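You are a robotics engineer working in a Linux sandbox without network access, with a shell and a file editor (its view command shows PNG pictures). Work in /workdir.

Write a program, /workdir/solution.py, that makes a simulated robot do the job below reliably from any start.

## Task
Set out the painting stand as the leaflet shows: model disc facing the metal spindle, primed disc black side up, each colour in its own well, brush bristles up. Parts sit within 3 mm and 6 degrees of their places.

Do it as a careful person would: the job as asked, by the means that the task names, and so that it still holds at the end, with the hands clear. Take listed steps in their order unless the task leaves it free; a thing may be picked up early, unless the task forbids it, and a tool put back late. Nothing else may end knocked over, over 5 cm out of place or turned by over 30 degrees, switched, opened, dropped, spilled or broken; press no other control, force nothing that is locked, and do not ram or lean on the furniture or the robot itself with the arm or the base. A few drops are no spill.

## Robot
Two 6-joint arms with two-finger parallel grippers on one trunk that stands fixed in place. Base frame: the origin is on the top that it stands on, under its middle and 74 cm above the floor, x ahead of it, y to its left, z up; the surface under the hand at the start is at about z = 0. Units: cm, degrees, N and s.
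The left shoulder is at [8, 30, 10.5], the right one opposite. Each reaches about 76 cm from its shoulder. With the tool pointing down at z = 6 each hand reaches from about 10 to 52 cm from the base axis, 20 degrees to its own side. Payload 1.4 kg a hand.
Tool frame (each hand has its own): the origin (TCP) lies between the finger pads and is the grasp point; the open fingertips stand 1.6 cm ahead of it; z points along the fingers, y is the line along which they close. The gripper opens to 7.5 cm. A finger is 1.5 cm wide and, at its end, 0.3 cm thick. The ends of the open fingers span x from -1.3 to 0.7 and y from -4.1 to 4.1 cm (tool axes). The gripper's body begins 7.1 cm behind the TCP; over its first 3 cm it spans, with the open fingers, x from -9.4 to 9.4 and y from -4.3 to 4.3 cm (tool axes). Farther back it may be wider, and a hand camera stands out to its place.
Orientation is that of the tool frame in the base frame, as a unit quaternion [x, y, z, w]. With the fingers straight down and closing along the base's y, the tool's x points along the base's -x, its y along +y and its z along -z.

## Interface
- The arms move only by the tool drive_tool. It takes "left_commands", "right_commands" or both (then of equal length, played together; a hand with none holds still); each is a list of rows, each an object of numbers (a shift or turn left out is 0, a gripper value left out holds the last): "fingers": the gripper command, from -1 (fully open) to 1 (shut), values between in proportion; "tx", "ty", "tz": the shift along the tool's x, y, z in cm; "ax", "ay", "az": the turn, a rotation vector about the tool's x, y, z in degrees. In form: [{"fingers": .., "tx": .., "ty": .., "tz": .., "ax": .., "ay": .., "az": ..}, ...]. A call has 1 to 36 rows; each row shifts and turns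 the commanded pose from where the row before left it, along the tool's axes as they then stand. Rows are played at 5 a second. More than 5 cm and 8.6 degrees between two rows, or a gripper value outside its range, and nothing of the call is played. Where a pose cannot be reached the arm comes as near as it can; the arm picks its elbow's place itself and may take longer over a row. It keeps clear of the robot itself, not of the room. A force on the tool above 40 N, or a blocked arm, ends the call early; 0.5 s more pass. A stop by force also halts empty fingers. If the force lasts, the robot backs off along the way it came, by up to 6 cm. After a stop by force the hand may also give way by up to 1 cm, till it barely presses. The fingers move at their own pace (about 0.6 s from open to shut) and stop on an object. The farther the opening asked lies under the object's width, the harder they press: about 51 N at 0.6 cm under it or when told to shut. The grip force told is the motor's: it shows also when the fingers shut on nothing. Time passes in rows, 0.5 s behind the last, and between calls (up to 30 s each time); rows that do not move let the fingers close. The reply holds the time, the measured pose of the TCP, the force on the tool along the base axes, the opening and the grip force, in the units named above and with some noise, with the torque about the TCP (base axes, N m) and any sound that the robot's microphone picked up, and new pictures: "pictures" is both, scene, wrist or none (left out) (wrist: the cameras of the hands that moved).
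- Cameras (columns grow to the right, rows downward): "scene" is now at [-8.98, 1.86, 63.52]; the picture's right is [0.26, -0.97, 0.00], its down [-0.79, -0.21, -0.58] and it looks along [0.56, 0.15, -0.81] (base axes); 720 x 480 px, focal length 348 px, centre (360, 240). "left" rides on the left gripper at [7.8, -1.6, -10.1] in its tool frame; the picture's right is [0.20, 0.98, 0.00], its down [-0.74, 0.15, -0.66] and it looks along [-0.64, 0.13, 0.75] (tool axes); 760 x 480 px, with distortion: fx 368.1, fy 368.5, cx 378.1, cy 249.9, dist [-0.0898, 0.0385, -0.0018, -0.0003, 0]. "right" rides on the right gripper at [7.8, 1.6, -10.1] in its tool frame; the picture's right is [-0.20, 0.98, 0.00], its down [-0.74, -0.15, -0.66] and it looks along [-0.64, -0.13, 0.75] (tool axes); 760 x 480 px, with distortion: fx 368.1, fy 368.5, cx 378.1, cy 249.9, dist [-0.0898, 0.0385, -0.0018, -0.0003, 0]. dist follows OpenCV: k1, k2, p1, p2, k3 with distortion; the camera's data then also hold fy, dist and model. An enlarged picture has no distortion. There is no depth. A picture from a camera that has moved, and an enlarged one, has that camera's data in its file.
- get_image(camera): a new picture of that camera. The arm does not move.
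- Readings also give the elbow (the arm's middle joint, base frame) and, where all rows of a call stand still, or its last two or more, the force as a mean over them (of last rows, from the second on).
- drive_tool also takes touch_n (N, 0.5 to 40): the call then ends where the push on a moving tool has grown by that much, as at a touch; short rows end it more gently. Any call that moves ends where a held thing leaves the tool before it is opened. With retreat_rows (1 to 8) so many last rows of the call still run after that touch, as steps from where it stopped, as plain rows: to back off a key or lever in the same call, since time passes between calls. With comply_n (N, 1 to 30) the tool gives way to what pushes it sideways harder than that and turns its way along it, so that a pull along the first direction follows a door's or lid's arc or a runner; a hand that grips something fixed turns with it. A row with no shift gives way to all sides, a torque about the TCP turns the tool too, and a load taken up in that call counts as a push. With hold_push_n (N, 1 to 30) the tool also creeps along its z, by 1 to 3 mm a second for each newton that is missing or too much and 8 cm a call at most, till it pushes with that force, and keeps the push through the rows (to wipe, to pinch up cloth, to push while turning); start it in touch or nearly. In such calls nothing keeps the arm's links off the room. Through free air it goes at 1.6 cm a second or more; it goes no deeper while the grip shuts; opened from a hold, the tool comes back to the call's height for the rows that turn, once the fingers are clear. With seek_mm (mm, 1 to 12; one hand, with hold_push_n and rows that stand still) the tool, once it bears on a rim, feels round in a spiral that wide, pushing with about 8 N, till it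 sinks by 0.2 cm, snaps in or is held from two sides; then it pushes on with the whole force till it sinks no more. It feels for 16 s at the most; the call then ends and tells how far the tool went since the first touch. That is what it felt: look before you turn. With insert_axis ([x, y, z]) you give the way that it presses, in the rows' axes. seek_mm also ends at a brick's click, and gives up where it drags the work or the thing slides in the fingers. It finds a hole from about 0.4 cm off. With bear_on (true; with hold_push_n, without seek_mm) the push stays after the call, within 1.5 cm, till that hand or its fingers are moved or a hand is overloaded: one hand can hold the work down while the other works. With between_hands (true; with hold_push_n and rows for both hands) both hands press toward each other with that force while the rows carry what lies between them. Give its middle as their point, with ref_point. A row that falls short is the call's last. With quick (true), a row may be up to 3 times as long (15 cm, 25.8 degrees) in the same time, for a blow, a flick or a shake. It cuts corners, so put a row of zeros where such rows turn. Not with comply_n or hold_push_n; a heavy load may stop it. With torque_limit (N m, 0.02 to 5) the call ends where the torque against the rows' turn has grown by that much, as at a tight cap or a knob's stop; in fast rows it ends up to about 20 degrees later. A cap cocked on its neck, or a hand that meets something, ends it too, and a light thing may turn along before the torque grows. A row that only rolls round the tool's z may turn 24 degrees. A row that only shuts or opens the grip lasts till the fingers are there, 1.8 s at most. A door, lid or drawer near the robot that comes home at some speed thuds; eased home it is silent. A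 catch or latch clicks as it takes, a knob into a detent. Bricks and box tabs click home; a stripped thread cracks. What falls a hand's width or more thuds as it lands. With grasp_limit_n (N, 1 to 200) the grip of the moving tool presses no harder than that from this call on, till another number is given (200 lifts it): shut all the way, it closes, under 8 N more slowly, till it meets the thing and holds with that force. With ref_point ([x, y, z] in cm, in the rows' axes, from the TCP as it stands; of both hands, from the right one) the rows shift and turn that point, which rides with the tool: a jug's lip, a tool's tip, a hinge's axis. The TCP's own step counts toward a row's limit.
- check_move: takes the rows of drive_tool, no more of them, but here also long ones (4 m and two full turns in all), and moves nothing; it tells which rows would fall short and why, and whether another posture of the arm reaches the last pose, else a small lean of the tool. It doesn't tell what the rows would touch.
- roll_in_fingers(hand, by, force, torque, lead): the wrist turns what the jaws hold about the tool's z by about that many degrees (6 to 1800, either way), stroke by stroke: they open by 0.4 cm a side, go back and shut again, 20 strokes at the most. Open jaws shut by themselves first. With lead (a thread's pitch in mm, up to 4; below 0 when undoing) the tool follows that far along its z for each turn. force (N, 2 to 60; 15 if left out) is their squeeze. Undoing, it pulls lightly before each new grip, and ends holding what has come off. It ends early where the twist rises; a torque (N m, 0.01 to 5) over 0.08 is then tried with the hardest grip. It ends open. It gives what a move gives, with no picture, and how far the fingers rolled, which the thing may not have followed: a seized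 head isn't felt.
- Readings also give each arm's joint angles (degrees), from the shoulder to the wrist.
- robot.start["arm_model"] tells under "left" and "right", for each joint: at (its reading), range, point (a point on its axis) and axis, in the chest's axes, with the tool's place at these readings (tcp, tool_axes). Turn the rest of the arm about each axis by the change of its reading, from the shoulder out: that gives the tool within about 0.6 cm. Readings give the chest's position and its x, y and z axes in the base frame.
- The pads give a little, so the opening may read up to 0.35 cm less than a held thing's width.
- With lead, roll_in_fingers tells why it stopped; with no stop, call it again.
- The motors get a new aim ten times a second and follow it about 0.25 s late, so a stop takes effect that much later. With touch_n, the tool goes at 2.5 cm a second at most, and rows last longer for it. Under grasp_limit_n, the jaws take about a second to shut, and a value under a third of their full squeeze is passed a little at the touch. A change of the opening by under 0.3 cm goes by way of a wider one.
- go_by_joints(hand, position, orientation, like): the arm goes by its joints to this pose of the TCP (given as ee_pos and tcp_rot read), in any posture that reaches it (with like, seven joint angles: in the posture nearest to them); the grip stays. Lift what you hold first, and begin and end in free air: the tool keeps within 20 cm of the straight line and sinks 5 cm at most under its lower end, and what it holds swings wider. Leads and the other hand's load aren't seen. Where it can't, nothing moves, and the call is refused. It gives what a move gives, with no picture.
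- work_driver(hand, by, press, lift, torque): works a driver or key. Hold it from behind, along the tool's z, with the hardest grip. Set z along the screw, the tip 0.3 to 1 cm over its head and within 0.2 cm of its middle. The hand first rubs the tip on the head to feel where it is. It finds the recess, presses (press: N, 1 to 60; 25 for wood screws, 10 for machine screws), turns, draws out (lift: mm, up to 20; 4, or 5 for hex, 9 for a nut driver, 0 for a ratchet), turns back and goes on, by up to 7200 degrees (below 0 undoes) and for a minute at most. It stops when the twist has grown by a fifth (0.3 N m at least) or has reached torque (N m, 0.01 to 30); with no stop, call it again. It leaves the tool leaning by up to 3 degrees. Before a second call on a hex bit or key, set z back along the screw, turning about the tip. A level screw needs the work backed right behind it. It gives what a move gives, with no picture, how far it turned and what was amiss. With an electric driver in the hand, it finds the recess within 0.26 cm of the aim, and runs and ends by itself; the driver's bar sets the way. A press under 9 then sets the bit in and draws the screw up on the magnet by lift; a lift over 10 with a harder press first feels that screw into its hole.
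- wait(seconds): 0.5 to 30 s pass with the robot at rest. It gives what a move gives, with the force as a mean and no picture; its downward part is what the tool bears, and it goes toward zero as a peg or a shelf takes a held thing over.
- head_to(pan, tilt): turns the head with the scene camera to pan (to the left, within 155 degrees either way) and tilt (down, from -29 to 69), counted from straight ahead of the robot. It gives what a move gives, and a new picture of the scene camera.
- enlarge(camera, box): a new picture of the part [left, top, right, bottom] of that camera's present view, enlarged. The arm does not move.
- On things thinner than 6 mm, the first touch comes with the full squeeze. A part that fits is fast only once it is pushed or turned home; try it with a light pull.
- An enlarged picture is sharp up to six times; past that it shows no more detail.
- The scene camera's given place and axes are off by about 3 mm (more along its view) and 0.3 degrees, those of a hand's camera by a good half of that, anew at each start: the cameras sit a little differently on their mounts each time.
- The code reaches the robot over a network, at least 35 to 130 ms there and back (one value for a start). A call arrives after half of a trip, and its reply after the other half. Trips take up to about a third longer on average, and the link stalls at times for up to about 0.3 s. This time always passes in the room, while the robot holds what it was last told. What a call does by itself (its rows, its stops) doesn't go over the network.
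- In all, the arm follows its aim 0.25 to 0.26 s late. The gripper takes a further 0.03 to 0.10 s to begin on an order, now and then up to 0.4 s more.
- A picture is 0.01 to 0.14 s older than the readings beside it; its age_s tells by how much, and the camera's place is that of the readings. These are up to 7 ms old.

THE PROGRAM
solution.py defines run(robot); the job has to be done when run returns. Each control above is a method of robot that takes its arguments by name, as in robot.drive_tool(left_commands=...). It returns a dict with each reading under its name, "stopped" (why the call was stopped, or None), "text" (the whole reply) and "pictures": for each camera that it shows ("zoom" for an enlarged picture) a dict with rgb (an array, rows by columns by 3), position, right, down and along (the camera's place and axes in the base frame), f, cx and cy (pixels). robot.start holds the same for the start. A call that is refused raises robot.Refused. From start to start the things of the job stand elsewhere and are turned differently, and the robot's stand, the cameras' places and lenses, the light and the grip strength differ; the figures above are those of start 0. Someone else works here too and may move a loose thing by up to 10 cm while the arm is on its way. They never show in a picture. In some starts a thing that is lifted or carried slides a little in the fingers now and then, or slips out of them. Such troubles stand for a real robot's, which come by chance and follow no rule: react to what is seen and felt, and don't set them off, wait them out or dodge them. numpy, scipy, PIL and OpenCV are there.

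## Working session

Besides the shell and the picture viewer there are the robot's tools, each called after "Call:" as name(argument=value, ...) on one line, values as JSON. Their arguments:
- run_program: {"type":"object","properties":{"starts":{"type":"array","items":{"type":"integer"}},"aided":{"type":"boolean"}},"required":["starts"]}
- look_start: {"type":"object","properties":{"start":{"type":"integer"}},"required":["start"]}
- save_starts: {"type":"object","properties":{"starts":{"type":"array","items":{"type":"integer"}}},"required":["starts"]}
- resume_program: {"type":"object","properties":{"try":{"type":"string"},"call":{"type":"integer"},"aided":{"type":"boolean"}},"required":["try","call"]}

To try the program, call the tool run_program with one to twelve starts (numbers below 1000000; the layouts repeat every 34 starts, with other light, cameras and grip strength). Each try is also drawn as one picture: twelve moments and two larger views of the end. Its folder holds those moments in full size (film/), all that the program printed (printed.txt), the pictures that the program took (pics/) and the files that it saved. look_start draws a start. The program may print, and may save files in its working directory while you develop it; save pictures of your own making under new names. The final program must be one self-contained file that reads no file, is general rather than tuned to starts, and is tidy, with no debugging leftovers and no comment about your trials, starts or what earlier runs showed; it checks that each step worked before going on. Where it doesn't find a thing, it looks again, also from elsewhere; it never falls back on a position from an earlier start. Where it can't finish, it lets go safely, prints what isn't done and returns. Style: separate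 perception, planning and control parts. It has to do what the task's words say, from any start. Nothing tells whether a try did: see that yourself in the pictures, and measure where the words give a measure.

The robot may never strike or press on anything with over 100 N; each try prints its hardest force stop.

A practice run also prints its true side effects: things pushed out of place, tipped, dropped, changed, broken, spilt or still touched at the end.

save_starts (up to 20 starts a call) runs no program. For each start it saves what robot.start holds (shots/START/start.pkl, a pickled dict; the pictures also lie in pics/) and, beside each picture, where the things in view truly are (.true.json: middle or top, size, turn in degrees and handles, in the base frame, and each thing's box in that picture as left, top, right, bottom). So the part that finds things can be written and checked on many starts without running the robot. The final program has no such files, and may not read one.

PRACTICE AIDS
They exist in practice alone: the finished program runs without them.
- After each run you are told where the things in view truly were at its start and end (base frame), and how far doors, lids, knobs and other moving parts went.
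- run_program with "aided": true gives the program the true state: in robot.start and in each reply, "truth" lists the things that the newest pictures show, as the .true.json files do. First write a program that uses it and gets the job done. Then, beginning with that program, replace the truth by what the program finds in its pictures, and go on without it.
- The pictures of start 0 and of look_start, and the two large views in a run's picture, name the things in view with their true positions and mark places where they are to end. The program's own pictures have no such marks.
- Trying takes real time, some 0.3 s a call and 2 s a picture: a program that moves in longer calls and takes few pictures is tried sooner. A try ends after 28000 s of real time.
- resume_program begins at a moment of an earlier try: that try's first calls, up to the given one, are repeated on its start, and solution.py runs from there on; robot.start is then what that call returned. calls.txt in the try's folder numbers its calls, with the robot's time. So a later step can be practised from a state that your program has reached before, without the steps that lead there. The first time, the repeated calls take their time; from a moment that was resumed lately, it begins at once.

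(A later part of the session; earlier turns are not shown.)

```bash
cd /workdir && sed -n 520,1010p solution.py
```

```text
        self.missed.update({name: self.poses.pop(name) for name in names if name in self.poses})

    def put(self, name, pose):
        """Notes a thing's pose. The parts that sit in the stand go with it."""
        before = self.missed.pop(name, pose)
        for poses, part in product((self.poses, self.missed), PARTS if name == 'stand' else ()):
            if part in poses and apart(poses[part], before @ PARTS[part][1])[0] < 1:
                poses[part] = pose @ inv(before) @ poses[part]
        self.poses[name] = pose

    def fence_in(self):
        """Walls may stand anywhere beyond the things of the job, so the arms keep to a box round those."""
        places = np.array([pose[:3, 3] for pose in self.poses.values()])
        behind_leaflet = carry(self.poses['leaflet'], np.array([(-21, 19.3, 0), (21, 19.3, 0)]))
        low = np.array([-35, min(-42, places[:, Y].min() - 26), 0])
        high = np.array([max(*behind_leaflet[:, X], *places[:, X] + 7), max(42, places[:, Y].max() + 26), 75])
        self.room = Solid(shift(*(low + high) / 2), (high - low) / 2)

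    def solids(self, without=()):
        return ROBOT_FIXED + [solid.at(pose) for name, pose in self.poses.items() if name not in without
                              for solid in SHAPES[name].solids]

    def obstacles(self, without=()):
        """The solids, with those of the missed things, which may only be hidden."""
        hidden = [solid.at(pose) for name, pose in self.missed.items() for solid in SHAPES[name].solids]
        return self.solids(without) + hidden

    def goal(self, name):
        return self.poses['stand'] @ PARTS[name][1]

    def floor_at(self, point, fits_wells=False):
        """The height of what a part would rest on there."""
        if fits_wells and 'stand' in self.poses and any(norm(self.goal(jar)[:2, 3] - point[:2]) < 1.2 for jar in WELLS):
            return WELL_FLOOR
        slabs = [SHAPES[name].solids[0].at(self.poses[name]) for name in FLOORS if name in self.poses]
        return max([2 * one.half[Z] for one in slabs if one.distance(np.r_[point[:2], 0.5]) < 0], default=0.0)


# ======================================================================================
# Perception: fitting a shape to a picture
# ======================================================================================

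# Quality is the share of the visible edges that the picture bears out; shown is the visible share.
Sighting = namedtuple('Sighting', 'pose cov camera camera_cov quality shown')
EDGE_DIRECTIONS = 8


def camera_pose(picture):
    left, _, right = np.linalg.svd(np.c_[picture['right'], picture['down'], picture['along']])
    pose = shift(*picture['position'])
    pose[:3, :3] = left @ right
    return pose


def sample(image, pixels):
    grid = np.atleast_2d(pixels[..., 0]).astype(np.float32), np.atleast_2d(pixels[..., 1]).astype(np.float32)
    values = cv2.remap(image, *grid, cv2.INTER_LINEAR, borderMode=cv2.BORDER_REPLICATE)
    return values.reshape(pixels.shape[:-1] + image.shape[2:])


class View:
    """A picture, the pose of its camera with that pose's covariance, and the arms in its way."""

    def __init__(self, picture, pose, cov, cover):
        self.rgb, self.pose, self.cov, self.cover = picture['rgb'], pose, cov, list(cover)
        self.size = np.array(self.rgb.shape[1::-1])
        self.focal = np.array([picture['f'], picture.get('fy', picture['f'])])
        self.centre = np.array([picture['cx'], picture['cy']]) - 0.5
        self.distortion = picture.get('dist')
        self.edge_levels, self.colours, self.hsv = {}, None, None

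    def from_pose(self, pose, cov):
        """The same picture with another estimate of its camera."""
        view = copy(self)
        view.pose, view.cov, view.cover = pose, cov, [body.at(pose @ inv(self.pose)) for body in self.cover]
        return view

    def colours_only(self):
        """A copy that is light to keep."""
        view = copy(self)
        view.hsv = view.lab = view.edge_maps = view.edge_levels = None
        return view

    def pixels(self, points):
        """Pixels of points that are given in the camera's axes."""
        flat = points[..., :2] / np.maximum(points[..., 2:], 0.5)
        if self.distortion is not None:
            k1, k2, p1, p2 = self.distortion[:4]
            square = (flat ** 2).sum(-1, keepdims=True)
            flat = flat * (1 + square * (k1 + square * k2) + 2 * flat @ [[p2], [p1]]) + square * [p2, p1]
        return flat * self.focal + self.centre

    def project(self, points):
        return self.pixels(carry(inv(self.pose), points))

    def behind(self, points, z):
        """Where the sight lines through the points reach a height."""
        eye = self.pose[:3, 3]
        return eye + (points - eye) * (z - eye[Z]) / np.minimum(points[..., Z:] - eye[Z], -0.01)

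    def facing(self, poses):
        """The cosine between a pose's z and the way to the eye."""
        return unit((inv(poses) @ self.pose)[..., :3, 3])[..., Z]

    def sees(self, points, solids=()):
        local = carry(inv(self.pose), points)
        pixels = self.pixels(local)
        shows = (local[:, 2] > 2) & (pixels > 3).all(1) & (pixels < self.size - 4).all(1)
        for bodies, margin in ((self.cover, 0.15), (solids, -0.06)):
            for body in bodies:
                shows[shows] = ~body.hides(self.pose[:3, 3], points[shows], margin)
        return shows

    def visible_edges(self, shape, relative, solids):
        """The edges that show of a shape with this pose in the camera's axes, and their share."""
        points, ways = shape.edges(inv(relative)[:3, 3])
        shows = self.sees(carry(self.pose @ relative, points), solids)
        return points[shows], ways[shows], shows.mean()

    def outline(self, relative, points, ways):
        """Pixels of edge points, and the edges' directions in the picture."""
        pixels = self.pixels(carry(relative, points))
        return pixels, unit(self.pixels(carry(relative, points + 0.01 * ways)) - pixels)

    def balance_on(self, points):
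        """Takes the colour that shows at these points of the table as a light grey."""
        grey = np.median(sample(self.rgb, self.project(points)) if len(points) else self.rgb.reshape(-1, 3), 0)
        self.colours = cv2.GaussianBlur((self.rgb * 0.7 / grey).astype(np.float32), (0, 0), 0.8)
        self.hsv = cv2.cvtColor(self.colours, cv2.COLOR_RGB2HSV)

    @cached_property
    def lab(self):
        lab = cv2.cvtColor(self.rgb.astype(np.float32) / 255, cv2.COLOR_RGB2Lab)
        return cv2.GaussianBlur(lab, (0, 0), 0.8) * np.float32([1, 1.3, 1.3])

    @cached_property
    def faintest_edge(self):
        return max(0.7, 1.6 * np.median(norm(self.lab[::4, 1::4] - self.lab[::4, ::4])))

    @cached_property
    def edge_maps(self):
        """For each direction, how surely an edge runs that way through each pixel."""
        dx, dy = (cv2.Sobel(self.lab, -1, *order, scale=1 / 8) for order in ((1, 0), (0, 1)))
        xx, xy, yy = (np.einsum('ijk,ijk->ij', a, b) for a, b in ((dx, dx), (dx, dy), (dy, dy)))
        angles = np.arange(EDGE_DIRECTIONS, dtype=np.float32)[:, None, None] * np.pi / EDGE_DIRECTIONS
        c, s = np.cos(angles), np.sin(angles)
        across = np.sqrt(np.abs(xx * s * s - 2 * c * s * xy + yy * c * c))
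        strength = across - 1.5 * np.roll(across, EDGE_DIRECTIONS // 2, 0)
        return np.clip(strength / self.faintest_edge / 2 - 0.4, 0, 1)

    def edge_score(self, pixels, ways, level):
        """How well outlines agree with the picture's edges, within about 2 ** level pixels."""
        cell = 2 ** level
        if level not in self.edge_levels:
            maps = np.dstack([cv2.resize(one, tuple(self.size // cell), interpolation=cv2.INTER_AREA)
                              for one in self.edge_maps])
            maps = np.minimum(cv2.GaussianBlur(maps, (0, 0), 1.0) * cell * 1.3, 1)
            self.edge_levels[level] = np.pad(maps - 0.6 * maps.mean(2, keepdims=True), ((1, 1), (1, 1), (0, 0)))
        maps = self.edge_levels[level]
        cells = np.clip((pixels + 0.5) * (self.size // cell) / self.size + 1, 0, self.size // cell + 1).astype(int)
        turns = np.rint(np.arctan2(ways[..., 1], ways[..., 0]) / np.pi * EDGE_DIRECTIONS).astype(int)
        return maps[cells[..., 1], cells[..., 0], turns % EDGE_DIRECTIONS].mean(-1)

    def nearest_edges(self, pixels, ways, reach):
        """How far across each outline point the picture has an edge, and whether it has one."""
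        steps = np.arange(-reach - 1, reach + 1.01, 0.5)
        across = pixels[:, None] + steps[:, None] * (ways[:, None, ::-1] * [1, -1])
        profiles = np.mean([sample(self.lab, across + k * ways[:, None]) for k in (-2, -1, 0, 1, 2)], 0)
        slopes = norm(profiles[:, 2:] - profiles[:, :-2]) / self.faintest_edge
        before, here, after = slopes[:, :-2], slopes[:, 1:-1], slopes[:, 2:]
        peaks = (here > before) & (here >= after) & (here > 1)
        best = np.arange(len(pixels)), (peaks * np.minimum(here, 5) * np.exp(-(steps[2:-2] / reach) ** 2)).argmax(1)
        bend = np.minimum(before[best] - 2 * here[best] + after[best], -1e-6)
        return steps[2:-2][best[1]] + np.clip((before[best] - after[best]) / bend, -1, 1) / 4, peaks[best]


def search(view, shape, seeds, cov, solids):
    """Samples ever closer round the seeds. Gives the best few, each with its pose in the camera's axes."""
    rng = np.random.default_rng(0)
    trials = [(0.0, seed, inv(view.pose) @ seed) for seed in seeds] * int(np.ceil(3 / len(seeds)))
    for scale in 0.55 ** np.arange(8):
        results, scatter = [], 0
        for _, seed, relative in trials:
            points, ways, shown = view.visible_edges(shape, relative, solids)
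            if len(points) < 12:
                continue
            thinned = slice(None, None, len(points) // 120 + 1)
            steps = scale * rng.multivariate_normal(np.zeros(6), cov + spread_at(view.cov, relative), 300)
            steps[0] = 0
            steps[:, 5] *= shape.balls is None
            poses = relative @ twist(steps)
            pixels, ways = view.outline(poses, points[thinned], ways[thinned])
            scatter = scatter or np.median(norm(pixels - pixels[0]))
            scores = view.edge_score(pixels, ways, int(np.clip(np.log2(scatter / 2.5), 0, 4)))
            results.append((scores.max() * min(1, 2 * shown), seed, poses[scores.argmax()]))
        trials = sorted(results, key=lambda result: -result[0])[:max(3, len(results) * 6 // 10)]
        if scatter < 3:
            break
    return [trial[1:] for trial in trials[:4]]


def refine(view, shape, seed, cov, relative, solids):
    """Draws the outline onto the picture's edges by moving both the thing and the camera."""
    prior = block_diag(cov, view.cov) + 1e-10 * np.eye(12)
    state, nudges = np.zeros(12), np.vstack([np.zeros(12), 1e-5 * np.eye(12)])
    for reach in (6, 4, 3, 3):
        points, ways, shown = view.visible_edges(shape, relative, solids)
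        if len(points) < 12:
            return Sighting(seed, cov, view.pose, view.cov, 0.0, shown)
        pixels, ways = view.outline(relative, points, ways)
        offsets, found = view.nearest_edges(pixels, ways, reach)
        error = np.hypot(0.35, 0.02 * view.focal[0] / carry(relative, points)[:, 2])
        misses = offsets
        for _ in range(4):
            states = state + nudges
            poses = inv(view.pose @ twist(states[:, 6:])) @ seed @ twist(states[:, :6])
            moved = ((view.pixels(carry(poses, points)) - pixels) * ways[:, ::-1] * [1, -1]).sum(-1)
            slopes = (moved[1:] - moved[0]) / 1e-5
            weights = found / (error ** 2 + (misses * 2 / reach) ** 2) * min(1, 25 / len(points))
            posterior = np.linalg.inv((slopes * weights) @ slopes.T + np.linalg.inv(prior))
            step = posterior @ (slopes @ (weights * (offsets - moved[0])) - np.linalg.solve(prior, state))
            state, misses = state + step, offsets - moved[0] - step @ slopes
        pose, camera = seed @ twist(state[:6]), view.pose @ twist(state[6:])
        relative = inv(camera) @ pose
    strain = max(0.0, state @ np.linalg.solve(prior, state) - 12) / 100
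    quality = np.mean(found / (1 + (misses / error / 2) ** 4)) - strain
    return Sighting(pose, posterior[:6, :6], camera, posterior[6:, 6:], quality, shown)


def locate(view, shape, seeds, cov, solids=()):
    """The best fit of a shape that lies near one of the seed poses."""
    sightings = [refine(view, shape, seed, cov, relative, solids)
                 for seed, relative in search(view, shape, seeds, cov, solids)]
    return max(sightings, key=lambda sighting: sighting.quality * min(1, 2 * sighting.shown),
               default=Sighting(seeds[0], cov, view.pose, view.cov, 0.0, 0.0))


# ======================================================================================
# Perception: finding the things
# ======================================================================================

# Hue, its tolerance, and the ranges of saturation and brightness, the table counting as grey 0.7.
TINTS = {'stand': (22, 14, (0.25, 0.7), (0.1, 0.58)), 'board': (35, 12, (0.23, 0.58), (0.55, 2)),
         'blue': (206, 18, (0.45, 1), (0.2, 2)), 'green': (142, 25, (0.33, 1), (0.15, 2)),
         'violet': (270, 25, (0.33, 1), (0.15, 2)), 'red': (354, 14, (0.48, 1), (0.3, 2)),
         'yellow': (47, 12, (0.58, 1), (0.45, 2)), 'holder': (34, 12, (0.23, 0.6), (0.3, 2))}
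TINTS['leaflet'] = TINTS['stand']
STRAY = 42  # What lies farther than this to the side of the large things belongs to another job.
LEAST_SHOWN = 0.3  # Of less of its outline, a thing is not known for sure.
EDGE_ON = 0.3  # A disc that faces the eye less than this would fit any straight line.
CELL = 0.8
TABLE_GRID = shift(np.arange(-12, 73, CELL)[:, None], np.arange(-82, 75, CELL))[..., :3, 3]
TABLE_MIDDLE = TABLE_GRID[(np.abs(TABLE_GRID - (24, 0, 0)) < (25, 34, 1)).all(-1)][::3]
ON_TABLE = spread((1.5, 1.5, 0.03), (0.05, 0.05, 6))
LYING_BRUSH = spread((0.2, 0.02, 0.4), (0.1, 1.5, 0))
# The play that a part has in its seat.
PLAY = {**dict.fromkeys(PARTS, spread((0.08, 0.08, 0.04), 0.7)),
        MODEL_DISC: spread_at(spread((0.3, 0.03, 0.06), (3, 0.5, 0)), shift(y=DISC_RADIUS)),
        'brush': spread_at(spread(0.05, (3, 3, 0.5)), shift(z=BRUSH_HALF - 1))}
END_OVER_END, QUARTER_SPIN = turn(X, np.pi), turn(Z, np.pi / 2)


def attitudes(*tilts_and_counts):
    return np.concatenate([turn(Z, np.arange(count) * 2 * np.pi / count) @ turn(X, tilt * DEG)
                           for tilt, count in tilts_and_counts])


def tinted(hsv, name):
    hue, tolerance, saturation, brightness = TINTS[name]
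    h, s, v = np.moveaxis(hsv, -1, 0)
    return ((np.abs((h - hue + 180) % 360 - 180) < tolerance)
            & (s >= saturation[0]) & (s <= saturation[1]) & (v > brightness[0]) & (v < brightness[1]))


def white_spots(hsv):
    """How far the cells of a map stand out as pale spots, rather than as strips or areas."""
    pale = hsv[..., 2] * (1 - hsv[..., 1])
    strips = [cv2.line(np.zeros((13, 13), np.uint8), (6 - x, 6 - y), (6 + x, 6 + y), 1)
              for x, y in np.rint(ring(6, 0, 1.55)[0][:12, :2]).astype(int).tolist()]
    around = np.max([cv2.morphologyEx(pale, cv2.MORPH_OPEN, strip) for strip in strips], 0)
    return (hsv[..., 1] < 0.2) * np.clip((pale - np.maximum(around, 0.55)) / 0.15, 0, 1)


def blue_strips(view):
    """How far the pixels of a picture stand out as blue strips, rather than as spots or areas."""
    r, g, b = np.moveaxis(view.colours, -1, 0)
    blue = np.maximum(np.minimum(b - r, 2.5 * (b - g)), 0) / np.maximum(b, 0.3)
    spot = cv2.getStructuringElement(cv2.MORPH_ELLIPSE, (int(view.focal[0] / view.pose[Z, 3]) * 2 + 1,) * 2)
    around = cv2.dilate(cv2.morphologyEx(blue, cv2.MORPH_OPEN, spot), None)
    return cv2.dilate(np.clip((blue - around - 0.08) / 0.15, 0, 1), None, iterations=len(spot) // 8)


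def believable(sighting, name):
    return sighting.quality > (0.68 if name in PARTS else 0.55) and sighting.shown > LEAST_SHOWN


class Finder:
    """Finds things in an overview, and checks them in the views that close_up gives of a thing at some poses."""

    def __init__(self, world, overview, close_up):
        self.world, self.overview, self.close_up = world, overview, close_up
        overview.balance_on(TABLE_MIDDLE[overview.sees(TABLE_MIDDLE, world.obstacles())])
        self.blue_strips = blue_strips(overview)

    def find(self, name):
        """A sighting of the thing, or None."""
        shape, solids = SHAPES[name], self.world.solids([name])
        for seeds, cov in self.expectations(name):
            view = self.close_up(name, seeds)
            sighting = locate(view, shape, seeds, cov, solids)
            if self.convinces(sighting, name) and (shape is DISC or self.has_its_colours(name, view, sighting.pose)):
                return sighting
        for seeds, cov in self.guesses(name) if name in PARTS else self.rough_guesses(name):
            view = self.close_up(name, seeds if name in PARTS else seeds[:1])
            loose = len(seeds) > 1 and name in PARTS
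            sighting = locate(view, shape, seeds, cov, self.cover(name) if loose else solids)
            if loose:
                if min(sighting.quality, sighting.shown) < 0.45:
                    continue
                settle = {DISC: self.loose_disc, BRUSH: self.loose_brush}.get(shape, self.loose_jar)
                sighting = settle(name, view, sighting)
            if self.convinces(sighting, name) and self.has_its_colours(name, view, sighting.pose):
                return sighting
        return None

    def cover(self, name):
        """What may hide a loose part. A thin one would be lost in what it lies on, until its depth is known."""
        return self.world.solids([name] if name in WELLS else [name, *FLOORS])

    def convinces(self, sighting, name):
        """Where a hand has looked in vain, only a clear sighting counts, and in the end none does."""
        doubts = sum(apart(pose, sighting.pose)[0] < 1.5 for pose in self.world.refuted)
        return believable(sighting, name) and (doubts == 0 or doubts < 4 and sighting.quality > 0.8)

    def expectations(self, name):
        """Where a part was left, as sets of poses with their covariance."""
        if name in PARTS and name in self.world.missed:
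            before = self.world.missed[name]
            if 'stand' in self.world.poses and apart(before, self.world.goal(name))[0] < 1:
                yield [self.world.goal(name)], PLAY[name]
            yield [before], spread(0.3, 3) if name in WELLS else spread((0.3, 0.3, 0.06), (3, 3, 0))

    def guesses(self, name):
        """Where else a part may be: in a seat, or loose wherever the overview shows the like of it."""
        view = self.overview
        if name in WELLS:
            for spot in self.peaks(name, 3.6, 1.3, 8):
                middle = view.behind(spot, self.world.floor_at(spot, True) + 2.8) - 0.55 * UP
                yield shift(*middle) @ attitudes((0, 2), (18, 5), (90, 10)), spread(0.5, (9, 9, 0))
        elif name == 'brush':
            yield from self.seats(name)
            for pose in self.matches(name, attitudes((90, 40))[:20] @ inv(HANDLE), self.handle_score):
                pose[:3, 3] = view.behind(pose[:3, 3], self.world.floor_at(pose[:3, 3]) + 1)
                yield [pose, pose @ HANDLE @ END_OVER_END @ inv(HANDLE)], spread((0.4, 0.5, 1.2), (0.5, 3, 0))
        else:
            yield from self.seats(name)
            for pose in self.matches(name, attitudes((0, 1), (16, 6), (32, 10)), self.rim_score):
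                lifts = np.array([view.behind(pose[:3, 3], z) for z in (0.5, 3, 6, 9)]) - pose[:3, 3]
                yield shift(*lifts.T) @ pose, spread((0.7, 0.7, 1), (7, 7, 0))

    def seats(self, name):
        """The seats that a disc or the brush has: where it is kept, and in the stand."""
        poses = self.world.poses
        for error in (0.08, 0.6) if name == 'brush' and 'board' in poses else ():
            yield [poses['board'] @ shift(*BLOCK, 1.1 + BRUSH_HALF)], PLAY[name] + spread((error, error, 0.08), 0)
        for y in HOLDER_SLOTS if name != 'brush' and 'holder' in poses else ():
            foot, upright = poses['holder'] @ shift(0, y, 1), shift(z=DISC_RADIUS) @ turn(X, 90 * DEG)
            if (inv(foot) @ self.overview.pose)[Y, 3] > 0:
                foot = foot @ turn(Z, np.pi)
            yield [foot @ upright], spread_at(spread(0.15, (3, 0, 1)), upright)
        if 'stand' in poses:
            yield [self.world.goal(name)], PLAY[name]

    def rough_guesses(self, name):
        """Where the overview shows one of the large things."""
        if name == 'leaflet':
            spots = self.peaks(name, TOP_VIEW_PANEL[Z, 3], 3, 5)
            ways = turn(Z, np.arange(-126, -50, 12) * DEG) @ shift(*-TOP_VIEW_PANEL[:2, 3])
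        else:
            spots = self.peaks(name, 0.5, 0.7 * SHAPES[name].solids[0].half[X], 3)
            ways = attitudes((0, 30))
        sightings = [locate(self.overview, SHAPES[name], shift(*spot[:2]) @ ways, ON_TABLE * 2,
                            self.world.solids([name])) for spot in spots]
        quarters = attitudes((0, 1 if name == 'leaflet' else 4))
        for sighting in sorted(sightings, key=lambda found: -found.quality * min(1, 2 * found.shown))[:2]:
            yield sighting.pose @ quarters, spread((0.5, 0.5, 0.05), (0.1, 0.1, 2))

    def peaks(self, name, z, radius, count):
        """The free places at a height where the overview shows most of a thing's colour."""
        view, grid = self.overview, TABLE_GRID + z * UP
        hsv = sample(view.hsv, view.project(grid))
        mask = white_spots(hsv) if name == 'white' else tinted(hsv, name) * 1.0
        points, beneath = grid[mask > 0], FLOORS if name in PARTS else ()
        unexplained = view.sees(view.behind(points, 0.1), self.world.solids([name, *beneath]))
        mask[mask > 0] *= view.sees(points, self.world.solids([name])) * np.maximum(unexplained, 0.3 * (name in PARTS))
        return self.summits(name, cv2.GaussianBlur(mask, (0, 0), radius / CELL, borderType=cv2.BORDER_CONSTANT),
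                            grid, 3 * radius, count)

    def matches(self, name, ways, score):
        """The poses, each turned in one of these ways, that score best on the overview."""
        view, grid = self.overview, TABLE_GRID + 2 * UP
        middles = shift(*np.moveaxis(grid, -1, 0))
        scores = np.array([score(middles @ way) for way in ways])
        others = self.world.solids([name, *FLOORS])
        free = view.sees(view.behind(grid, -1).reshape(-1, 3), others).reshape(grid.shape[:2])
        for spot in self.summits(name, scores.max(0) * np.maximum(free, 0.6), grid, 4, 4):
            cell = np.nonzero(norm(grid - spot) == 0)
            yield shift(*spot) @ ways[scores[:, cell[0], cell[1]].argmax()]

    def rim_score(self, poses):
        view = self.overview
        score = view.edge_score(*view.outline(inv(view.pose) @ poses, *ring(DISC_RADIUS, 0, 1)), 1)
        return score * (np.abs(view.facing(poses)) > EDGE_ON)

    def handle_score(self, poses):
        """How much of the handle of a brush at these poses shows as a blue strip."""
        pixels = self.overview.project(carry(poses @ HANDLE, np.linspace(-6 * UP, 6 * UP, 13)))
        return np.mean([sample(self.blue_strips, spots) for spots in np.moveaxis(pixels, -2, 0)], 0)

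    def summits(self, name, scores, grid, spacing, count):
        """The best places on a map of scores. Those far from the robot count less."""
        scores = scores * np.clip(1.8 - norm(grid - (25, 0, 0)) / 70, 0.3, 1)
        if name in PARTS and 'board' in self.world.poses:
            sides = [self.world.poses[floor][Y, 3] for floor in FLOORS if floor in self.world.poses]
            scores *= (grid[..., Y] > min(sides) - STRAY) & (grid[..., Y] < max(sides) + STRAY)
        spots = []
        while len(spots) < count and scores.max() > 0.06:
            spots.append(grid[np.unravel_index(scores.argmax(), scores.shape)])
            scores[norm(grid - spots[-1]) < spacing] = 0
        return spots

    # One picture tells little of a loose part's depth and of which way round it is. These settle both.

    def loose_jar(self, name, view, sighting):
        """The jar stands or lies flat on what is under it, if that fits."""
        both = [locate(view, SHAPES[name], [sighting.pose @ way], spread(0.2, (3, 3, 0)), self.cover(name))
                for way in (SAME, END_OVER_END)]
        free = max(both, key=lambda found: found.quality + 0.08 * found.pose[Z, Z])
        middle, axis = free.pose[:3, 3], free.pose[:3, Z]
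        on_end = abs(axis[Z]) > 0.7
        middle = view.behind(middle, self.world.floor_at(middle, True) + (JAR_HALF if on_end else JAR_RADIUS))
        cov = spread((0.4, 0.4, 0.1), 0.1) if on_end else spread((0.4, 0.1, 0.4), (0.1, 4, 0.1))
        seed = along(middle, axis * (UP if on_end else 1 - UP)) @ QUARTER_SPIN
        resting = locate(view, SHAPES[name], [seed], cov, self.cover(name))
        return resting if resting.quality > free.quality - 0.06 and resting.shown > 0.8 * free.shown else free

    def loose_disc(self, name, view, sighting):
        """Of two tilts that look alike, the disc has that at which it lies lower. Its painted side is dark."""
        sight = along(sighting.pose[:3, 3], (view.pose - sighting.pose)[:3, 3])
        facing, hsv = view.facing(sighting.pose), self.face(name, self.overview, self.overview.hsv, sighting.pose)
        painted = np.sum((hsv[:, 2] < 0.42) & (hsv[:, 1] < 0.25)) > 0.25 * len(hsv)
        pose = sighting.pose @ (SAME if painted == (facing > 0) else END_OVER_END)
        mirrored, poses = sight @ turn(Z, np.pi) @ inv(sight) @ pose, []
        for pose in (pose, locate(view, DISC, [mirrored], spread(0.3, (3, 3, 0)), self.cover(name)).pose):
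            if abs(pose[Z, Z]) > np.cos(3.5 * DEG):
                pose = along(pose[:3, 3], pose[:3, Z] * UP)
            lifts = view.behind(pose[:3, 3], np.arange(0.07, 12, 0.02)[:, None]) - pose[:3, 3]
            poses += list(shift(*lifts[norm(lifts) < norm(lifts).min() + 2.5].T) @ pose)
        return sighting._replace(pose=self.lowest(name, np.array(poses)), cov=spread(0.2, (1.5, 1.5, 0)),
                                 quality=sighting.quality * (abs(facing) > EDGE_ON))

    def loose_brush(self, name, view, sighting):
        """On the line of the outline, the handle is where the picture is blue, and it lies as low as it can."""
        slid = sighting.pose @ shift(z=np.arange(-6, 6, 0.1))
        blue = self.handle_score(slid)
        handle = slid[int(np.median(np.flatnonzero(blue > blue.max() - 0.03)))] @ HANDLE
        ends, heights, fits = carry(handle, 6 * np.array([-UP, UP])), np.arange(0.45, 7, 0.05)[:, None], []
        for rise, way in product(np.linspace(-2.1, 2.1, 15), (SAME, END_OVER_END)):
            lines = zip(view.behind(ends[0], heights - rise), view.behind(ends[1], heights + rise))
            poses = np.array([along((a + b) / 2, b - a) for a, b in lines]) @ QUARTER_SPIN @ way @ inv(HANDLE)
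            fits.append(locate(view, BRUSH, [self.lowest(name, poses)], LYING_BRUSH, self.cover(name)))
        best = max(fits, key=lambda found: found.quality * found.shown - 0.1 * found.pose[Z, 3])
        return best._replace(cov=spread((0.15, 0.4, 0.5), (5, 2, 0)), quality=best.quality + 0.15 * blue.max())

    def lowest(self, name, poses):
        """Of these poses of a thin part, the lowest that is not sunk into anything."""
        centres = carry(poses, SHAPES[name].balls.centres)
        gaps = np.min([centres[..., Z]] + [solid.distance(centres) for solid in self.world.solids([name])], (0, 2))
        sunk = np.maximum(SHAPES[name].solids[0].half.min() - gaps, 0) + (gaps < 0)
        return poses[np.argmin(poses[:, Z, 3] + 4 * sunk)]

    def face(self, name, view, image, pose):
        """The colours in one of a view's images of what shows of a jar's nearer end or a disc's side."""
        end = 1.8 if view.facing(pose) > -0.15 else -2.0
        rings = [(1.2, end)] if name in WELLS else [(radius, 0) for radius in (2, 3, 4, 5)]
        points = carry(pose, np.vstack([ring(radius, z, 0.3)[0] for radius, z in rings]))
        return sample(image, view.project(points))[view.sees(points, self.world.solids([name]))]

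    def has_its_colours(self, name, view, pose):
        if name in WELLS:
            hsv = self.face(name, self.overview, self.overview.hsv, pose)
```

```bash
cd /workdir && sed -n 1010,1500p solution.py
```

```text
            hsv = self.face(name, self.overview, self.overview.hsv, pose)
            return np.sum(hsv[:, 1] < 0.2 if name == 'white' else tinted(hsv, name)) > max(4, 0.4 * len(hsv))
        if SHAPES[name] is DISC and view.facing(pose) > 0.1:
            lab = self.face(name, view, view.lab, pose)
            return len(lab) > 20 and (np.mean(norm(lab - np.median(lab, 0)) > 20) > 0.08) == (name == MODEL_DISC)
        return name != 'brush' or pose[Z, Z] > 0.9 or self.handle_score(pose) > 0.25


class Surveyor:
    """Keeps the world up to date with the head's camera, whose view of the stand defines the world's axes."""

    def __init__(self, robot, world, arms):
        self.robot, self.world, self.arms = robot, world, arms
        self.correction, self.cov = SAME, spread((0.2, 0.2, 0.4), 0.25)
        self.overview, self.seen_in, self.covs = None, {}, {}

    def view(self, picture):
        cover = [arm.body() for arm in self.arms]
        return View(picture, camera_pose(picture) @ self.correction, self.cov, cover)

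    def take_overview(self):
        self.overview = self.view(self.robot.get_image(camera='scene')['pictures']['scene'])
        return Finder(self.world, self.overview, self.close_up)

    def close_up(self, name, poses):
        """An enlarged view that shows a thing at any of these poses."""
        view = self.overview
        points = SHAPES[name].edges((inv(poses[0]) @ view.pose)[:3, 3])[0]
        pixels = view.project(np.vstack([carry(pose, points) for pose in poses]))
        half = np.array([3, 2]) * int(np.clip(np.max((np.ptp(pixels, axis=0) + 24) / (6, 4)), 20, view.size[1] // 4))
        middle = np.clip((pixels.min(0) + pixels.max(0)) / 2, half, view.size - half).astype(int)
        reply = self.robot.enlarge(camera='scene', box=np.r_[middle - half, middle + half].tolist())
        return self.view(reply['pictures']['zoom'])

    def doubt(self, *names):
        """The next survey finds these things anew, even if they look unmoved."""
        for name in names:
            self.seen_in.pop(name, None)

    def survey(self, names=tuple(SHAPES)):
        """Finds what is new or has moved. Gives the names of the things that are nowhere to be seen."""
        finder = self.take_overview()
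        held = [arm.part for arm in self.arms]
        stale = [name for name in names if name not in held and not self.looks_unmoved(name)]
        self.world.miss(stale)
        # A second round finds what the things found in the first one partly hide.
        for name in stale + stale[:-1]:
            if name not in self.world.poses:
                self.find(name, finder)
        return [name for name in stale if name not in self.world.poses]

    def blind_spots(self):
        """The middles of the larger areas that the head cannot see: behind the discs and the shoulders."""
        tall = [pose[:3, 3] + 2 * UP for name, pose in self.world.poses.items() if SHAPES[name] is DISC]
        return self.overview.behind(np.array(tall + [arm_base(hand)[:3, 3] + 4 * UP for hand in SIDES]), 3.5)

    def search(self, view, names):
        """Looks for things in a picture from a hand."""
        finder = Finder(self.world, view, lambda *_: view)
        for name in names:
            if name not in self.world.poses:
                self.find(name, finder)

    def looks_unmoved(self, name):
        if name not in self.world.poses or name not in self.seen_in:
            return False
        pose, then, now = self.world.poses[name], self.seen_in[name], self.overview
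        solids = self.world.solids([name]) + then.cover
        points, ways, shown = now.visible_edges(SHAPES[name], inv(now.pose) @ pose, solids)
        if shown < LEAST_SHOWN + 0.02:
            return True
        colours = []
        for view in (then, now):
            pixels, slants = view.outline(inv(view.pose) @ pose, points, ways)
            colours.append(sample(view.colours, pixels + slants[:, ::-1] * [[[1.5, -1.5]], [[-1.5, 1.5]]]))
        return np.mean(norm(colours[0] - colours[1]) > 0.12) < 0.12

    def find(self, name, finder):
        sighting = finder.find(name)
        if sighting is None:
            return
        if name == 'stand' and self.correction is SAME:
            self.correction, self.cov = inv(self.overview.pose) @ sighting.camera, spread(0.02, 0.02)
            self.overview.pose, self.overview.cov = sighting.camera, self.cov
        self.world.put(name, sighting.pose)
        self.seen_in[name], self.covs[name] = finder.overview.colours_only(), sighting.cov


# ======================================================================================
# Planning
# ======================================================================================
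# A hold is the tool's pose in a part's axes. A stop is a hand with a hold on the part at a pose;
# where the other hand takes the part over there, it names that hand's hold as its partner.

Stop = namedtuple('Stop', 'cost hand pose hold partner', defaults=[None] * 4)
NO_WAY = Stop(np.inf)
OTHER_HAND = {'left': 'right', 'right': 'left'}
SPINS = turn(Z, np.arange(24) * 15 * DEG)
FINE_SPINS = turn(Z, np.arange(72) * 5 * DEG)
JOINT_LEVERS = np.array([40, 40, 35, 22, 18, 10])
TRAVEL_MARGIN = 1.3
BERTH = 1.4  # So far an arm keeps from the robot's other links, where it can, lest the robot stop it.
PARKED = np.array([0, -35, 105, 20, 0, 0]) * DEG
SHUNNED = 6.0  # So far an arm keeps from a posture at which it was stopped before.
SET_DOWN_COST, HAND_OVER_COST, CROWDING_COST, BALKED_COST, ASKEW_COST = 3.0, 5.0, 12.0, 15.0, 30.0
AWKWARD_COST = 7.0


def axial_holds(tilts, heights, short=0.0):
    return [(shift(z=height) @ turn(Y, np.pi - tilt * DEG) @ shift(z=-short), min(abs(tilt), 60) ** 2 / 1600)
            for tilt in tilts for height in heights]


def rim_holds(radius, slants=range(-45, 46, 15)):
    return [(shift(radius) @ turn(Z, slant * DEG) @ turn(Y, -np.pi / 2) @ turn(Z, side * np.pi / 2), slant ** 2 / 2000)
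            for slant in slants for side in (1, -1)]


def tip_holds(tilts, heights):
    """Holds with the very ends of the fingers, for a thin rod that lies on the table."""
    return [(hold, 1.0) for tilt in tilts
            for hold, _ in axial_holds([tilt], heights, 1.75 + 0.32 * abs(np.tan((tilt - 90) * DEG)))]


def pinch_holds():
    """Holds on a disc that lies flat, on either side: one fingertip in its hole and one at its rim."""
    return [(side @ shift(0, 3.28, -1.78) @ turn(Z, way), 0.0) for side in (SAME, END_OVER_END) for way in (0, np.pi)]


def spun(*free_steps):
    """Ways to sit that differ by a spin, of which only some match the leaflet."""
    return [(spin, ASKEW_COST * (step not in free_steps)) for step, spin in enumerate(SPINS)]


# Holds and ways to sit, each with a cost; the width between the fingers and their opening round it;
# how deep the part sits in its place, how high it must rise to come free and how high it is lifted
# where there is room; how far the open hand backs off; how far the part's middle is above its foot;
# its weight in N; how far the fingertips go on to touch the table; and the spins to try.
Handling = namedtuple('Handling', 'holds sittings width opening depth rise lift back_off foot weight sink spins',
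                      defaults=[0.0, SPINS])
ANY_SPIN = spun(*range(len(SPINS)))
BRUSH_TILTS = [*range(-120, -29, 15), *range(30, 121, 15)]
JAR_HANDLING = Handling(
    axial_holds(range(-30, 51, 10), [1.25]) + axial_holds((-90, -75, -60, -42, 55, 65, 75, 90), [0.9], 0.4)
    + axial_holds((-115, -100, -85, -70, -55, 90, 105, 120, 132), [-1.2], 0.4),
    [(spin, 0.0) for spin in FINE_SPINS],
    2 * JAR_RADIUS, 5.7, STAND_TOP - WELL_FLOOR, 2.5, 5.5, 5.5, JAR_HALF, 0.75)
HANDLING = {
    MODEL_DISC: Handling(rim_holds(4.3), spun(0), 0.12, 3.2, 1.7, 3.2, 3.2, 3.8, DISC_RADIUS, 0.15),
    PRIMED_DISC: Handling(
        rim_holds(4.85),
        ANY_SPIN + [(shift(z=0.2) @ way @ turn(X, 4 * DEG) @ spin, 1.0) for way in SPINS[::3] for spin in SPINS],
        0.12, 3.2, 1.25, 3.2, 3.2, 3.6, 0.0, 0.15),
    'brush': Handling([(hold, 0.0) for hold, _ in axial_holds(BRUSH_TILTS, (-3, 0, 2.5))],
                      spun(0, 12), 0.85, 3.6, 2.2, 3.6, 3.6, 4.5, BRUSH_HALF, 0.08),
    **dict.fromkeys(WELLS, JAR_HANDLING)}
# Other ways to take a part, where there is little room or it has fallen.
CRAMPED_JAR = JAR_HANDLING._replace(
    holds=[(hold @ turn(X, slant * DEG), cost + 1.5 + abs(slant) / 4)
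           for hold, cost in axial_holds(range(-35, 61, 10), [1.25]) + axial_holds(range(-35, 31, 5), [2.3])
           for slant in (0, 5, -5, 10, -10)],
    opening=5.0, spins=FINE_SPINS)
UPTURNED_JAR = JAR_HANDLING._replace(holds=axial_holds(range(150, 231, 20), [-1.4]))
WEDGED_JAR = JAR_HANDLING._replace(holds=rim_holds(0.6, [0]), sittings=[], width=2 * JAR_HALF, opening=5.8)
FLAT_DISC = HANDLING[PRIMED_DISC]._replace(holds=pinch_holds(), sittings=[], width=5.44, opening=6.25, sink=0.9)
FLAT_BRUSH = HANDLING['brush']._replace(holds=tip_holds(BRUSH_TILTS, (-7.6, -6.5, -5, -3, 0, 2.5)),
                                        opening=2.0, sink=0.75)
# Each is tried only if the best way found so far costs at least that much.
ALTERNATIVES = {MODEL_DISC: [], PRIMED_DISC: [(FLAT_DISC, np.inf)], 'brush': [(FLAT_BRUSH, np.inf)],
                **dict.fromkeys(WELLS, [(CRAMPED_JAR, AWKWARD_COST), (UPTURNED_JAR, np.inf), (WEDGED_JAR, np.inf)])}


def cheapest(stops):
    return min(stops, key=lambda stop: stop.cost, default=NO_WAY)


def batches(stack, size):
    return np.array_split(stack, len(stack) // size + 1)


def strain(joints):
    """A cost for postures near the joints' limits; beyond them it is infinite."""
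    room = joint_room(joints)
    return np.where(room.min(-1) > 0, np.exp(-np.abs(room) / (12 * DEG)).sum(-1), np.inf)


def random_postures(count):
    return np.random.default_rng(0).uniform(JOINT_LOW, JOINT_HIGH, (count, 6))


def joint_distances(joints, others):
    """Roughly how far the arm moves between each posture of a stack and each of the others."""
    return norm((joints[..., None, :] - np.reshape(others, (-1, 6))) * JOINT_LEVERS)


class Space:
    """What one arm, with its fingers so far open and with a load, has to keep clear of."""

    def __init__(self, arm, room, obstacles, other_arm, opening, load=None):
        self.model, self.balked = arm.calibration, arm.balked
        self.room, self.obstacles, self.other_arm = room, obstacles, other_arm
        self.hand = Balls.join([hand_body(arm.hand, opening)] + ([load] if load else []))
        self.guards = Balls.join([FOOT_GUARDS, UPPER_BODY.at(links(OTHER_HAND[arm.hand], PARKED)[0])])

    def tools(self, joints):
        """The tool's poses for a tall stack of postures."""
        return np.vstack([self.model.links(batch)[3] for batch in batches(joints, 5000)])

    def body(self, joints):
        frames = self.model.links(joints)
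        return Balls.join([arm_body(frames), self.hand.at(frames[3])])

    def gaps(self, joints):
        """For a stack of postures: each sphere's distance from things and from the arms, and the least it needs."""
        body = self.body(joints)
        shoulder, upper, hand = 2, len(UPPER_BODY.radii) + 5, len(self.hand.radii)
        centres, radii = body.centres[:, shoulder:], body.radii[shoulder:]
        things = np.min([-self.room.distance(centres)] + [thing.distance(centres) for thing in self.obstacles], 0)
        arms = self.other_arm.distance(centres)
        own = Balls(body.centres[:, :upper], body.radii[:upper]).distance(centres[:, -hand:])
        arms[:, -hand:] = np.minimum(arms[:, -hand:], np.minimum(own, self.guarded(joints)) + UPPER_BODY_EXCESS)
        return things - radii - 100 * ~steerable(joints)[:, None], arms - radii, 0.15 + 0.25 * np.minimum(radii, 2)

    def guarded(self, joints):
        """How far the hand's spheres are from the upper arms and feet, as the robot reckons from its readings."""
        upper, _, _, tool = links(self.model.hand, joints)
        centres = carry(tool, self.hand.centres)
        return np.minimum(UPPER_BODY.at(upper).distance(centres), self.guards.distance(centres))

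    def slacks(self, joints):
        gaps = map(self.gaps, batches(joints, 100))
        return np.vstack([np.minimum(things, arms - BERTH) - needs for things, arms, needs in gaps])

    def slack(self, joints):
        return self.slacks(joints).min(-1)

    def tightness(self, joints):
        """A cost for coming close to things or to the arms; too close, it is infinite."""
        things, arms, needs = self.gaps(joints)
        ratio, crowding = (things / needs).min(-1), np.maximum(BERTH + needs - arms, 0).max(-1)
        return np.where((ratio > 1) & (arms.min(-1) > 0), 3 / np.maximum(ratio, 1) + CROWDING_COST * crowding, np.inf)

    def path(self, start, goal, margin=TRAVEL_MARGIN):
        """Postures that lead to the goal, from a lazily checked roadmap, or None. The margin tapers at the ends."""
        ends, rng = np.array([start, goal]), np.random.default_rng(len(self.balked))
        at_ends = np.minimum(self.slacks(ends) - 0.15, 0)
        shunned = np.minimum(joint_distances(ends, self.balked).min(0) - 0.1, SHUNNED)

        def clear(joints):
            least = np.minimum(margin, (at_ends + 0.15 * joint_distances(joints, ends)[..., None]).min(1))
            return (self.slacks(joints) > least).all(1) & (joint_distances(joints, self.balked) > shunned).all(1)

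        for count in (0, 120, 400):
            share = np.clip(rng.uniform(-0.2, 1.2, (count, 1)), 0, 1)
            detours = rng.normal(size=(count, 6)) * rng.uniform(2, 18, (count, 1)) / JOINT_LEVERS
            nodes = np.vstack([ends, np.clip(start + share * (goal - start) + detours, JOINT_LOW, JOINT_HIGH)])
            nodes = nodes[clear(nodes)]
            lengths, checked = norm((nodes[:, None] - nodes) * JOINT_LEVERS) + 2, set()
            for _ in range(4 * count + 2):
                onward = dijkstra(lengths, indices=1, return_predecessors=True)[1]
                route = [0]
                while route[-1] > 1 or len(route) == 1:
                    route.append(onward[route[-1]])
                if route[-1] < 0:
                    break
                a, b = next((leg for leg in zip(route, route[1:]) if leg not in checked), (None, None))
                if a is None:
                    return nodes[route]
                checked.add((a, b))
                if not clear(np.linspace(nodes[a], nodes[b], int(lengths[a, b] / 1.2) + 2)).all():
                    lengths[a, b] = lengths[b, a] = 0
        return None


def lookouts(space, target, margin):
    """Postures from which the hand's camera has a good view of a place, the nearest first."""
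    joints = random_postures(150000)
    joints = joints[joint_room(joints).min(1) > 4 * DEG]
    cameras = space.tools(joints) @ space.model.mount
    sight = (inv(cameras) @ target)[:, :3, 3]
    good = (unit(sight) @ unit(np.array([0, -0.3, 1])) > 0.92) & (cameras[:, Z, 3] > 0.55 * norm(sight))
    joints, far = joints[good], norm(sight[good])
    free = space.slack(joints) > margin
    return joints[free][np.argsort(far[free])]


def peephole(space, spot):
    """A posture from which the hand's camera sees a spot and what is round it, or None."""
    for joints in lookouts(space, shift(*spot), 3.5):
        eye = (space.model.links(joints)[3] @ space.model.mount)[:3, 3]
        if norm(eye - spot) > 24 and not any(solid.hides(eye, spot[None], -0.5)[0] for solid in space.obstacles):
            return joints
    return None


def lowest_posture(space, shape, hold):
    """The posture that brings a held part lowest onto a free spot of the table."""
    tools = space.tools(random_postures(150000))
    tools = tools[(np.abs(tools[:, :3, 3] - (28, 0, 5)) < (14, 24, 8)).all(1)]
    part = shape.balls.at(tools @ inv(hold))
    tools[:, Z, 3] -= (part.centres[..., Z] - part.radii).min(1) - 0.4
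    joints, heights = space.model.joints_for(tools), (tools @ inv(hold))[:, Z, 3]
    return joints[np.argmin(heights + 0.1 * strain(joints) - 100 * np.minimum(space.slack(joints), 0))]


def most_telling(calibration, postures):
    slopes = calibration.camera_slopes(postures)[1]
    return np.linalg.slogdet(slopes @ calibration.cov @ np.swapaxes(slopes, 1, 2) + 2 * calibration.PLAY)[1].argmax()


class Router:
    """Finds how one part gets to its place: directly, by way of the table, or from hand to hand."""

    def __init__(self, world, arms, name, handling, avoid):
        """The handling is that of the first hand. Tool poses like those to avoid cost more."""
        self.world, self.name, self.shape, self.handling, self.avoid = world, name, SHAPES[name], handling, avoid
        self.spaces = {hand: Space(arm, world.room, world.obstacles([name]), arms[OTHER_HAND[hand]].body(PARKED),
                                   handling.opening) for hand, arm in arms.items()}
        self.holds = [(hold, cost) for hold, cost in handling.holds
                      if all(palm_body(hand).at(hold).gap(self.shape.balls) > 0.3 for hand in SIDES)]
        self.onward = self if handling is HANDLING[name] else Router(world, arms, name, HANDLING[name], avoid)
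        self.known_finishes = {}

    def costs(self, hand, tools, lift):
        """What it costs to take or to put the part, for a stack of tool poses."""
        space, back = self.spaces[hand], self.handling.back_off
        stages = [tools, tools @ shift(z=-back / 2), tools @ shift(z=-back), shift(z=lift) @ tools]
        postures = space.model.joints_for(np.array(stages))
        costs, tightness = strain(postures).max(0), np.zeros(len(tools))
        for joints in postures:
            left = np.isfinite(costs + tightness)
            if left.any():
                tightness[left] = np.maximum(tightness[left], space.tightness(joints[left]))
        looking_up = 1 + (tools @ space.model.mount)[:, Z, Z]
        costs += BALKED_COST * (joint_distances(postures, space.balked) < SHUNNED).any(0).sum(-1)
        return costs + tightness + 0.7 * looking_up + sum(2 * close(tool, tools, 2, 30) for tool in self.avoid)

    def takes(self, pose, any_spin):
        """The ways to take the part, the cheapest first; where its spin doesn't matter, one for each hold."""
        holds, stops = np.array([self.handling.spins @ hold for hold, _ in self.holds]), []
        tools = pose @ holds.reshape(-1, 4, 4)
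        for hand in SIDES:
            table = [self.costs(hand, batch, self.handling.rise) for batch in batches(tools, 700)]
            for row, costs, (_, extra) in zip(holds, np.concatenate(table).reshape(len(holds), -1), self.holds):
                stops += [Stop(costs[i] + extra, hand, pose, row[i])
                          for i in np.argsort(costs)[:1 if any_spin else None] if np.isfinite(costs[i])]
        return sorted(stops, key=lambda stop: stop.cost)

    def put(self, hand, hold, options):
        if not options:
            return NO_WAY
        poses, extras = (np.array(column) for column in zip(*options))
        costs = self.costs(hand, poses @ hold, self.handling.lift) + extras
        return Stop(costs.min(), hand, poses[costs.argmin()], hold)

    def finish(self, hand, hold):
        key = hand, *np.round(hold[Z] if self.spins_freely else hold.ravel(), 3)
        if key not in self.known_finishes or self.shape is DISC:
            options = [(self.world.goal(self.name) @ way, cost) for way, cost in self.handling.sittings]
            self.known_finishes[key] = self.put(hand, hold, options)
        return self.known_finishes[key]

    def direct(self, stops):
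        """Of these ways to take the part, the best from which the same hand puts it in its place."""
        return cheapest(stop._replace(cost=stop.cost + self.finish(stop.hand, stop.hold).cost) for stop in stops)

    @cached_property
    def spins_freely(self):
        return max((cost for _, cost in self.handling.sittings), default=np.inf) < ASKEW_COST

    @cached_property
    def resting_places(self):
        """Free places where a jar can be stood, each with the cost of going on from there."""
        spots = TABLE_GRID[::3, ::3].reshape(-1, 3)
        spots = spots[(np.abs(spots[:, X] - 28) < 20) & (self.world.room.distance(spots + 30 * UP) < -20)]
        spots[:, Z] = [self.world.floor_at(spot) for spot in spots]
        room = np.min([solid.distance(spots + 4.5 * UP) for solid in self.world.obstacles([self.name])], 0)
        order = np.argsort(norm(spots - (24, 0, 0)) - 4 * np.minimum(room, 7))
        places = []
        for spot in spots[order][room[order] > 4.4]:
            level = all(self.world.floor_at(point) == spot[Z] <= BOARD_TOP for point in spot + ring(3, 0, 2)[0])
            if len(places) < 14 and level and all(norm(spot - pose[:3, 3]) > 6 for pose, _ in places):
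                pose = shift(*spot + JAR_HALF * UP)
                places.append((pose, SET_DOWN_COST + self.onward.direct(self.onward.takes(pose, True)).cost))
        return [(pose @ spin, cost) for pose, cost in places if np.isfinite(cost) for spin in SPINS]

    def one_handed(self, hand, hold, limit=np.inf):
        direct = self.finish(hand, hold)
        if self.name not in WELLS or min(direct.cost, limit) < SET_DOWN_COST + 4:
            return direct
        return cheapest([direct, self.put(hand, hold, self.resting_places)])

    @cached_property
    def meetings(self):
        """For each hand: free postures between the arms, and the tool's poses there."""
        joints, result = random_postures(60000), {}
        for hand, space in self.spaces.items():
            tools = space.tools(joints)
            near = np.flatnonzero((np.abs(tools[:, :3, 3] - (30, 0, 24)) < (18, 16, 10)).all(1))
            near = near[space.slack(joints[near]) > 2]
            result[hand] = joints[near], tools[near]
        return result

    @cached_property
    def take_overs(self):
        """For each hand: all holds, and what it costs to go on with each."""
        result = {}
        for hand in SIDES:
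            onward = []
            for hold, extra in self.holds:
                costs = [self.one_handed(hand, spin @ hold).cost for spin in SPINS[:1 if self.spins_freely else None]]
                onward += [(spin @ hold, extra + cost) for spin, cost in zip(SPINS, np.resize(costs, len(SPINS)))]
            result[hand] = [np.array(column) for column in zip(*onward)]
        return result

    def hand_over(self, hand, hold):
        giver, taker = self.spaces[hand], self.onward.spaces[OTHER_HAND[hand]]
        (joints, tools), (holds, onward) = self.meetings[hand], self.onward.take_overs[OTHER_HAND[hand]]
        holds, onward = holds[np.isfinite(onward)], onward[np.isfinite(onward)]
        giver_shut = hand_body(hand, self.handling.width).at(hold)
        taker_shut = hand_body(OTHER_HAND[hand], self.onward.handling.width).at(holds)
        gaps = np.min([[taker.hand.at(holds @ back).gap(giver_shut), taker_shut.gap(giver.hand.at(hold @ back)),
                        taker_shut.gap(giver_shut)] for back in (SAME, shift(z=-3))], (0, 1))
        onward = np.where(gaps > 0.25, onward + 2 / np.maximum(gaps, 0.25) ** 2, np.inf)
        best = np.argsort(onward)[:min(60, np.isfinite(onward).sum())]
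        poses, backed = tools @ inv(hold), shift(z=-self.handling.back_off)
        giving, taking = giver.model.joints_for(tools @ backed), taker.model.joints_for(poses[:, None] @ holds[best])
        offering = np.maximum(strain(joints), strain(giving)) + 0.04 * poses[:, Z, 3]
        costs = offering[:, None] + strain(taking) + onward[best]
        for i, j in zip(*np.unravel_index(np.argsort(costs, None)[:min(400, np.isfinite(costs).sum())], costs.shape)):
            mine = np.array([joints[i], joints[i], giving[i]])
            theirs = np.array([taker.model.joints_for(poses[i] @ holds[best[j]] @ backed), taking[i, j], taking[i, j]])
            part = self.shape.balls.at(poses[i])
            if (np.isfinite(strain(theirs)).all() and min(giver.slack(mine).min(), taker.slack(theirs).min()) > 1.5
                    and min(part.gap(solid) for solid in giver.obstacles) > 3
                    and arm_body(giver.model.links(mine)).gap(taker.body(theirs)).min() > 2.5
                    and arm_body(taker.model.links(theirs)).gap(giver.body(mine)).min() > 2.5):
                return Stop(HAND_OVER_COST + costs[i, j], hand, poses[i], hold, holds[best[j]])
        return NO_WAY

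    def next_stop(self, hand, hold, limit=np.inf):
        """Where a hand that holds the part takes it. Ways that cannot beat the limit are not looked for."""
        alone = self.one_handed(hand, hold, limit)
        if min(alone.cost, limit) < HAND_OVER_COST + 5:
            return alone
        return cheapest([alone, self.hand_over(hand, hold)])

    def first_stop(self):
        """How the part is best picked up."""
        stops = self.takes(self.world.poses[self.name], self.spins_freely)
        best = self.direct(stops)
        for rank, stop in enumerate(stops[:60]):
            if rank < 8 or best.cost > ASKEW_COST:
                onward = self.next_stop(stop.hand, stop.hold, best.cost - stop.cost)
                best = cheapest([best, stop._replace(cost=stop.cost + onward.cost)])
        return best


def plan_pick_up(world, arms, name, avoid):
    """The first stop for a part, and its handling."""
    best, chosen = NO_WAY, None
    for handling, cost in [(HANDLING[name], 0)] + ALTERNATIVES[name]:
        if best.cost >= cost:
            stop = Router(world, arms, name, handling, avoid).first_stop()
            if stop.cost < best.cost:
                best, chosen = stop, handling
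    return best, chosen


# ======================================================================================
# Control
# ======================================================================================

ROW_KEYS = ('tx', 'ty', 'tz', 'ax', 'ay', 'az')
ROWS_PER_CALL = 36
MOST_TRIM = 0.6 * DEG


class Setback(Exception):
    """A step did not work out. The job looks again and goes on from what it finds."""


class Balk(Setback):
    """An arm was stopped, or did not get to where it was sent."""


class Slip(Setback):
    """A part has left the fingers."""


class DeadEnd(Setback):
```

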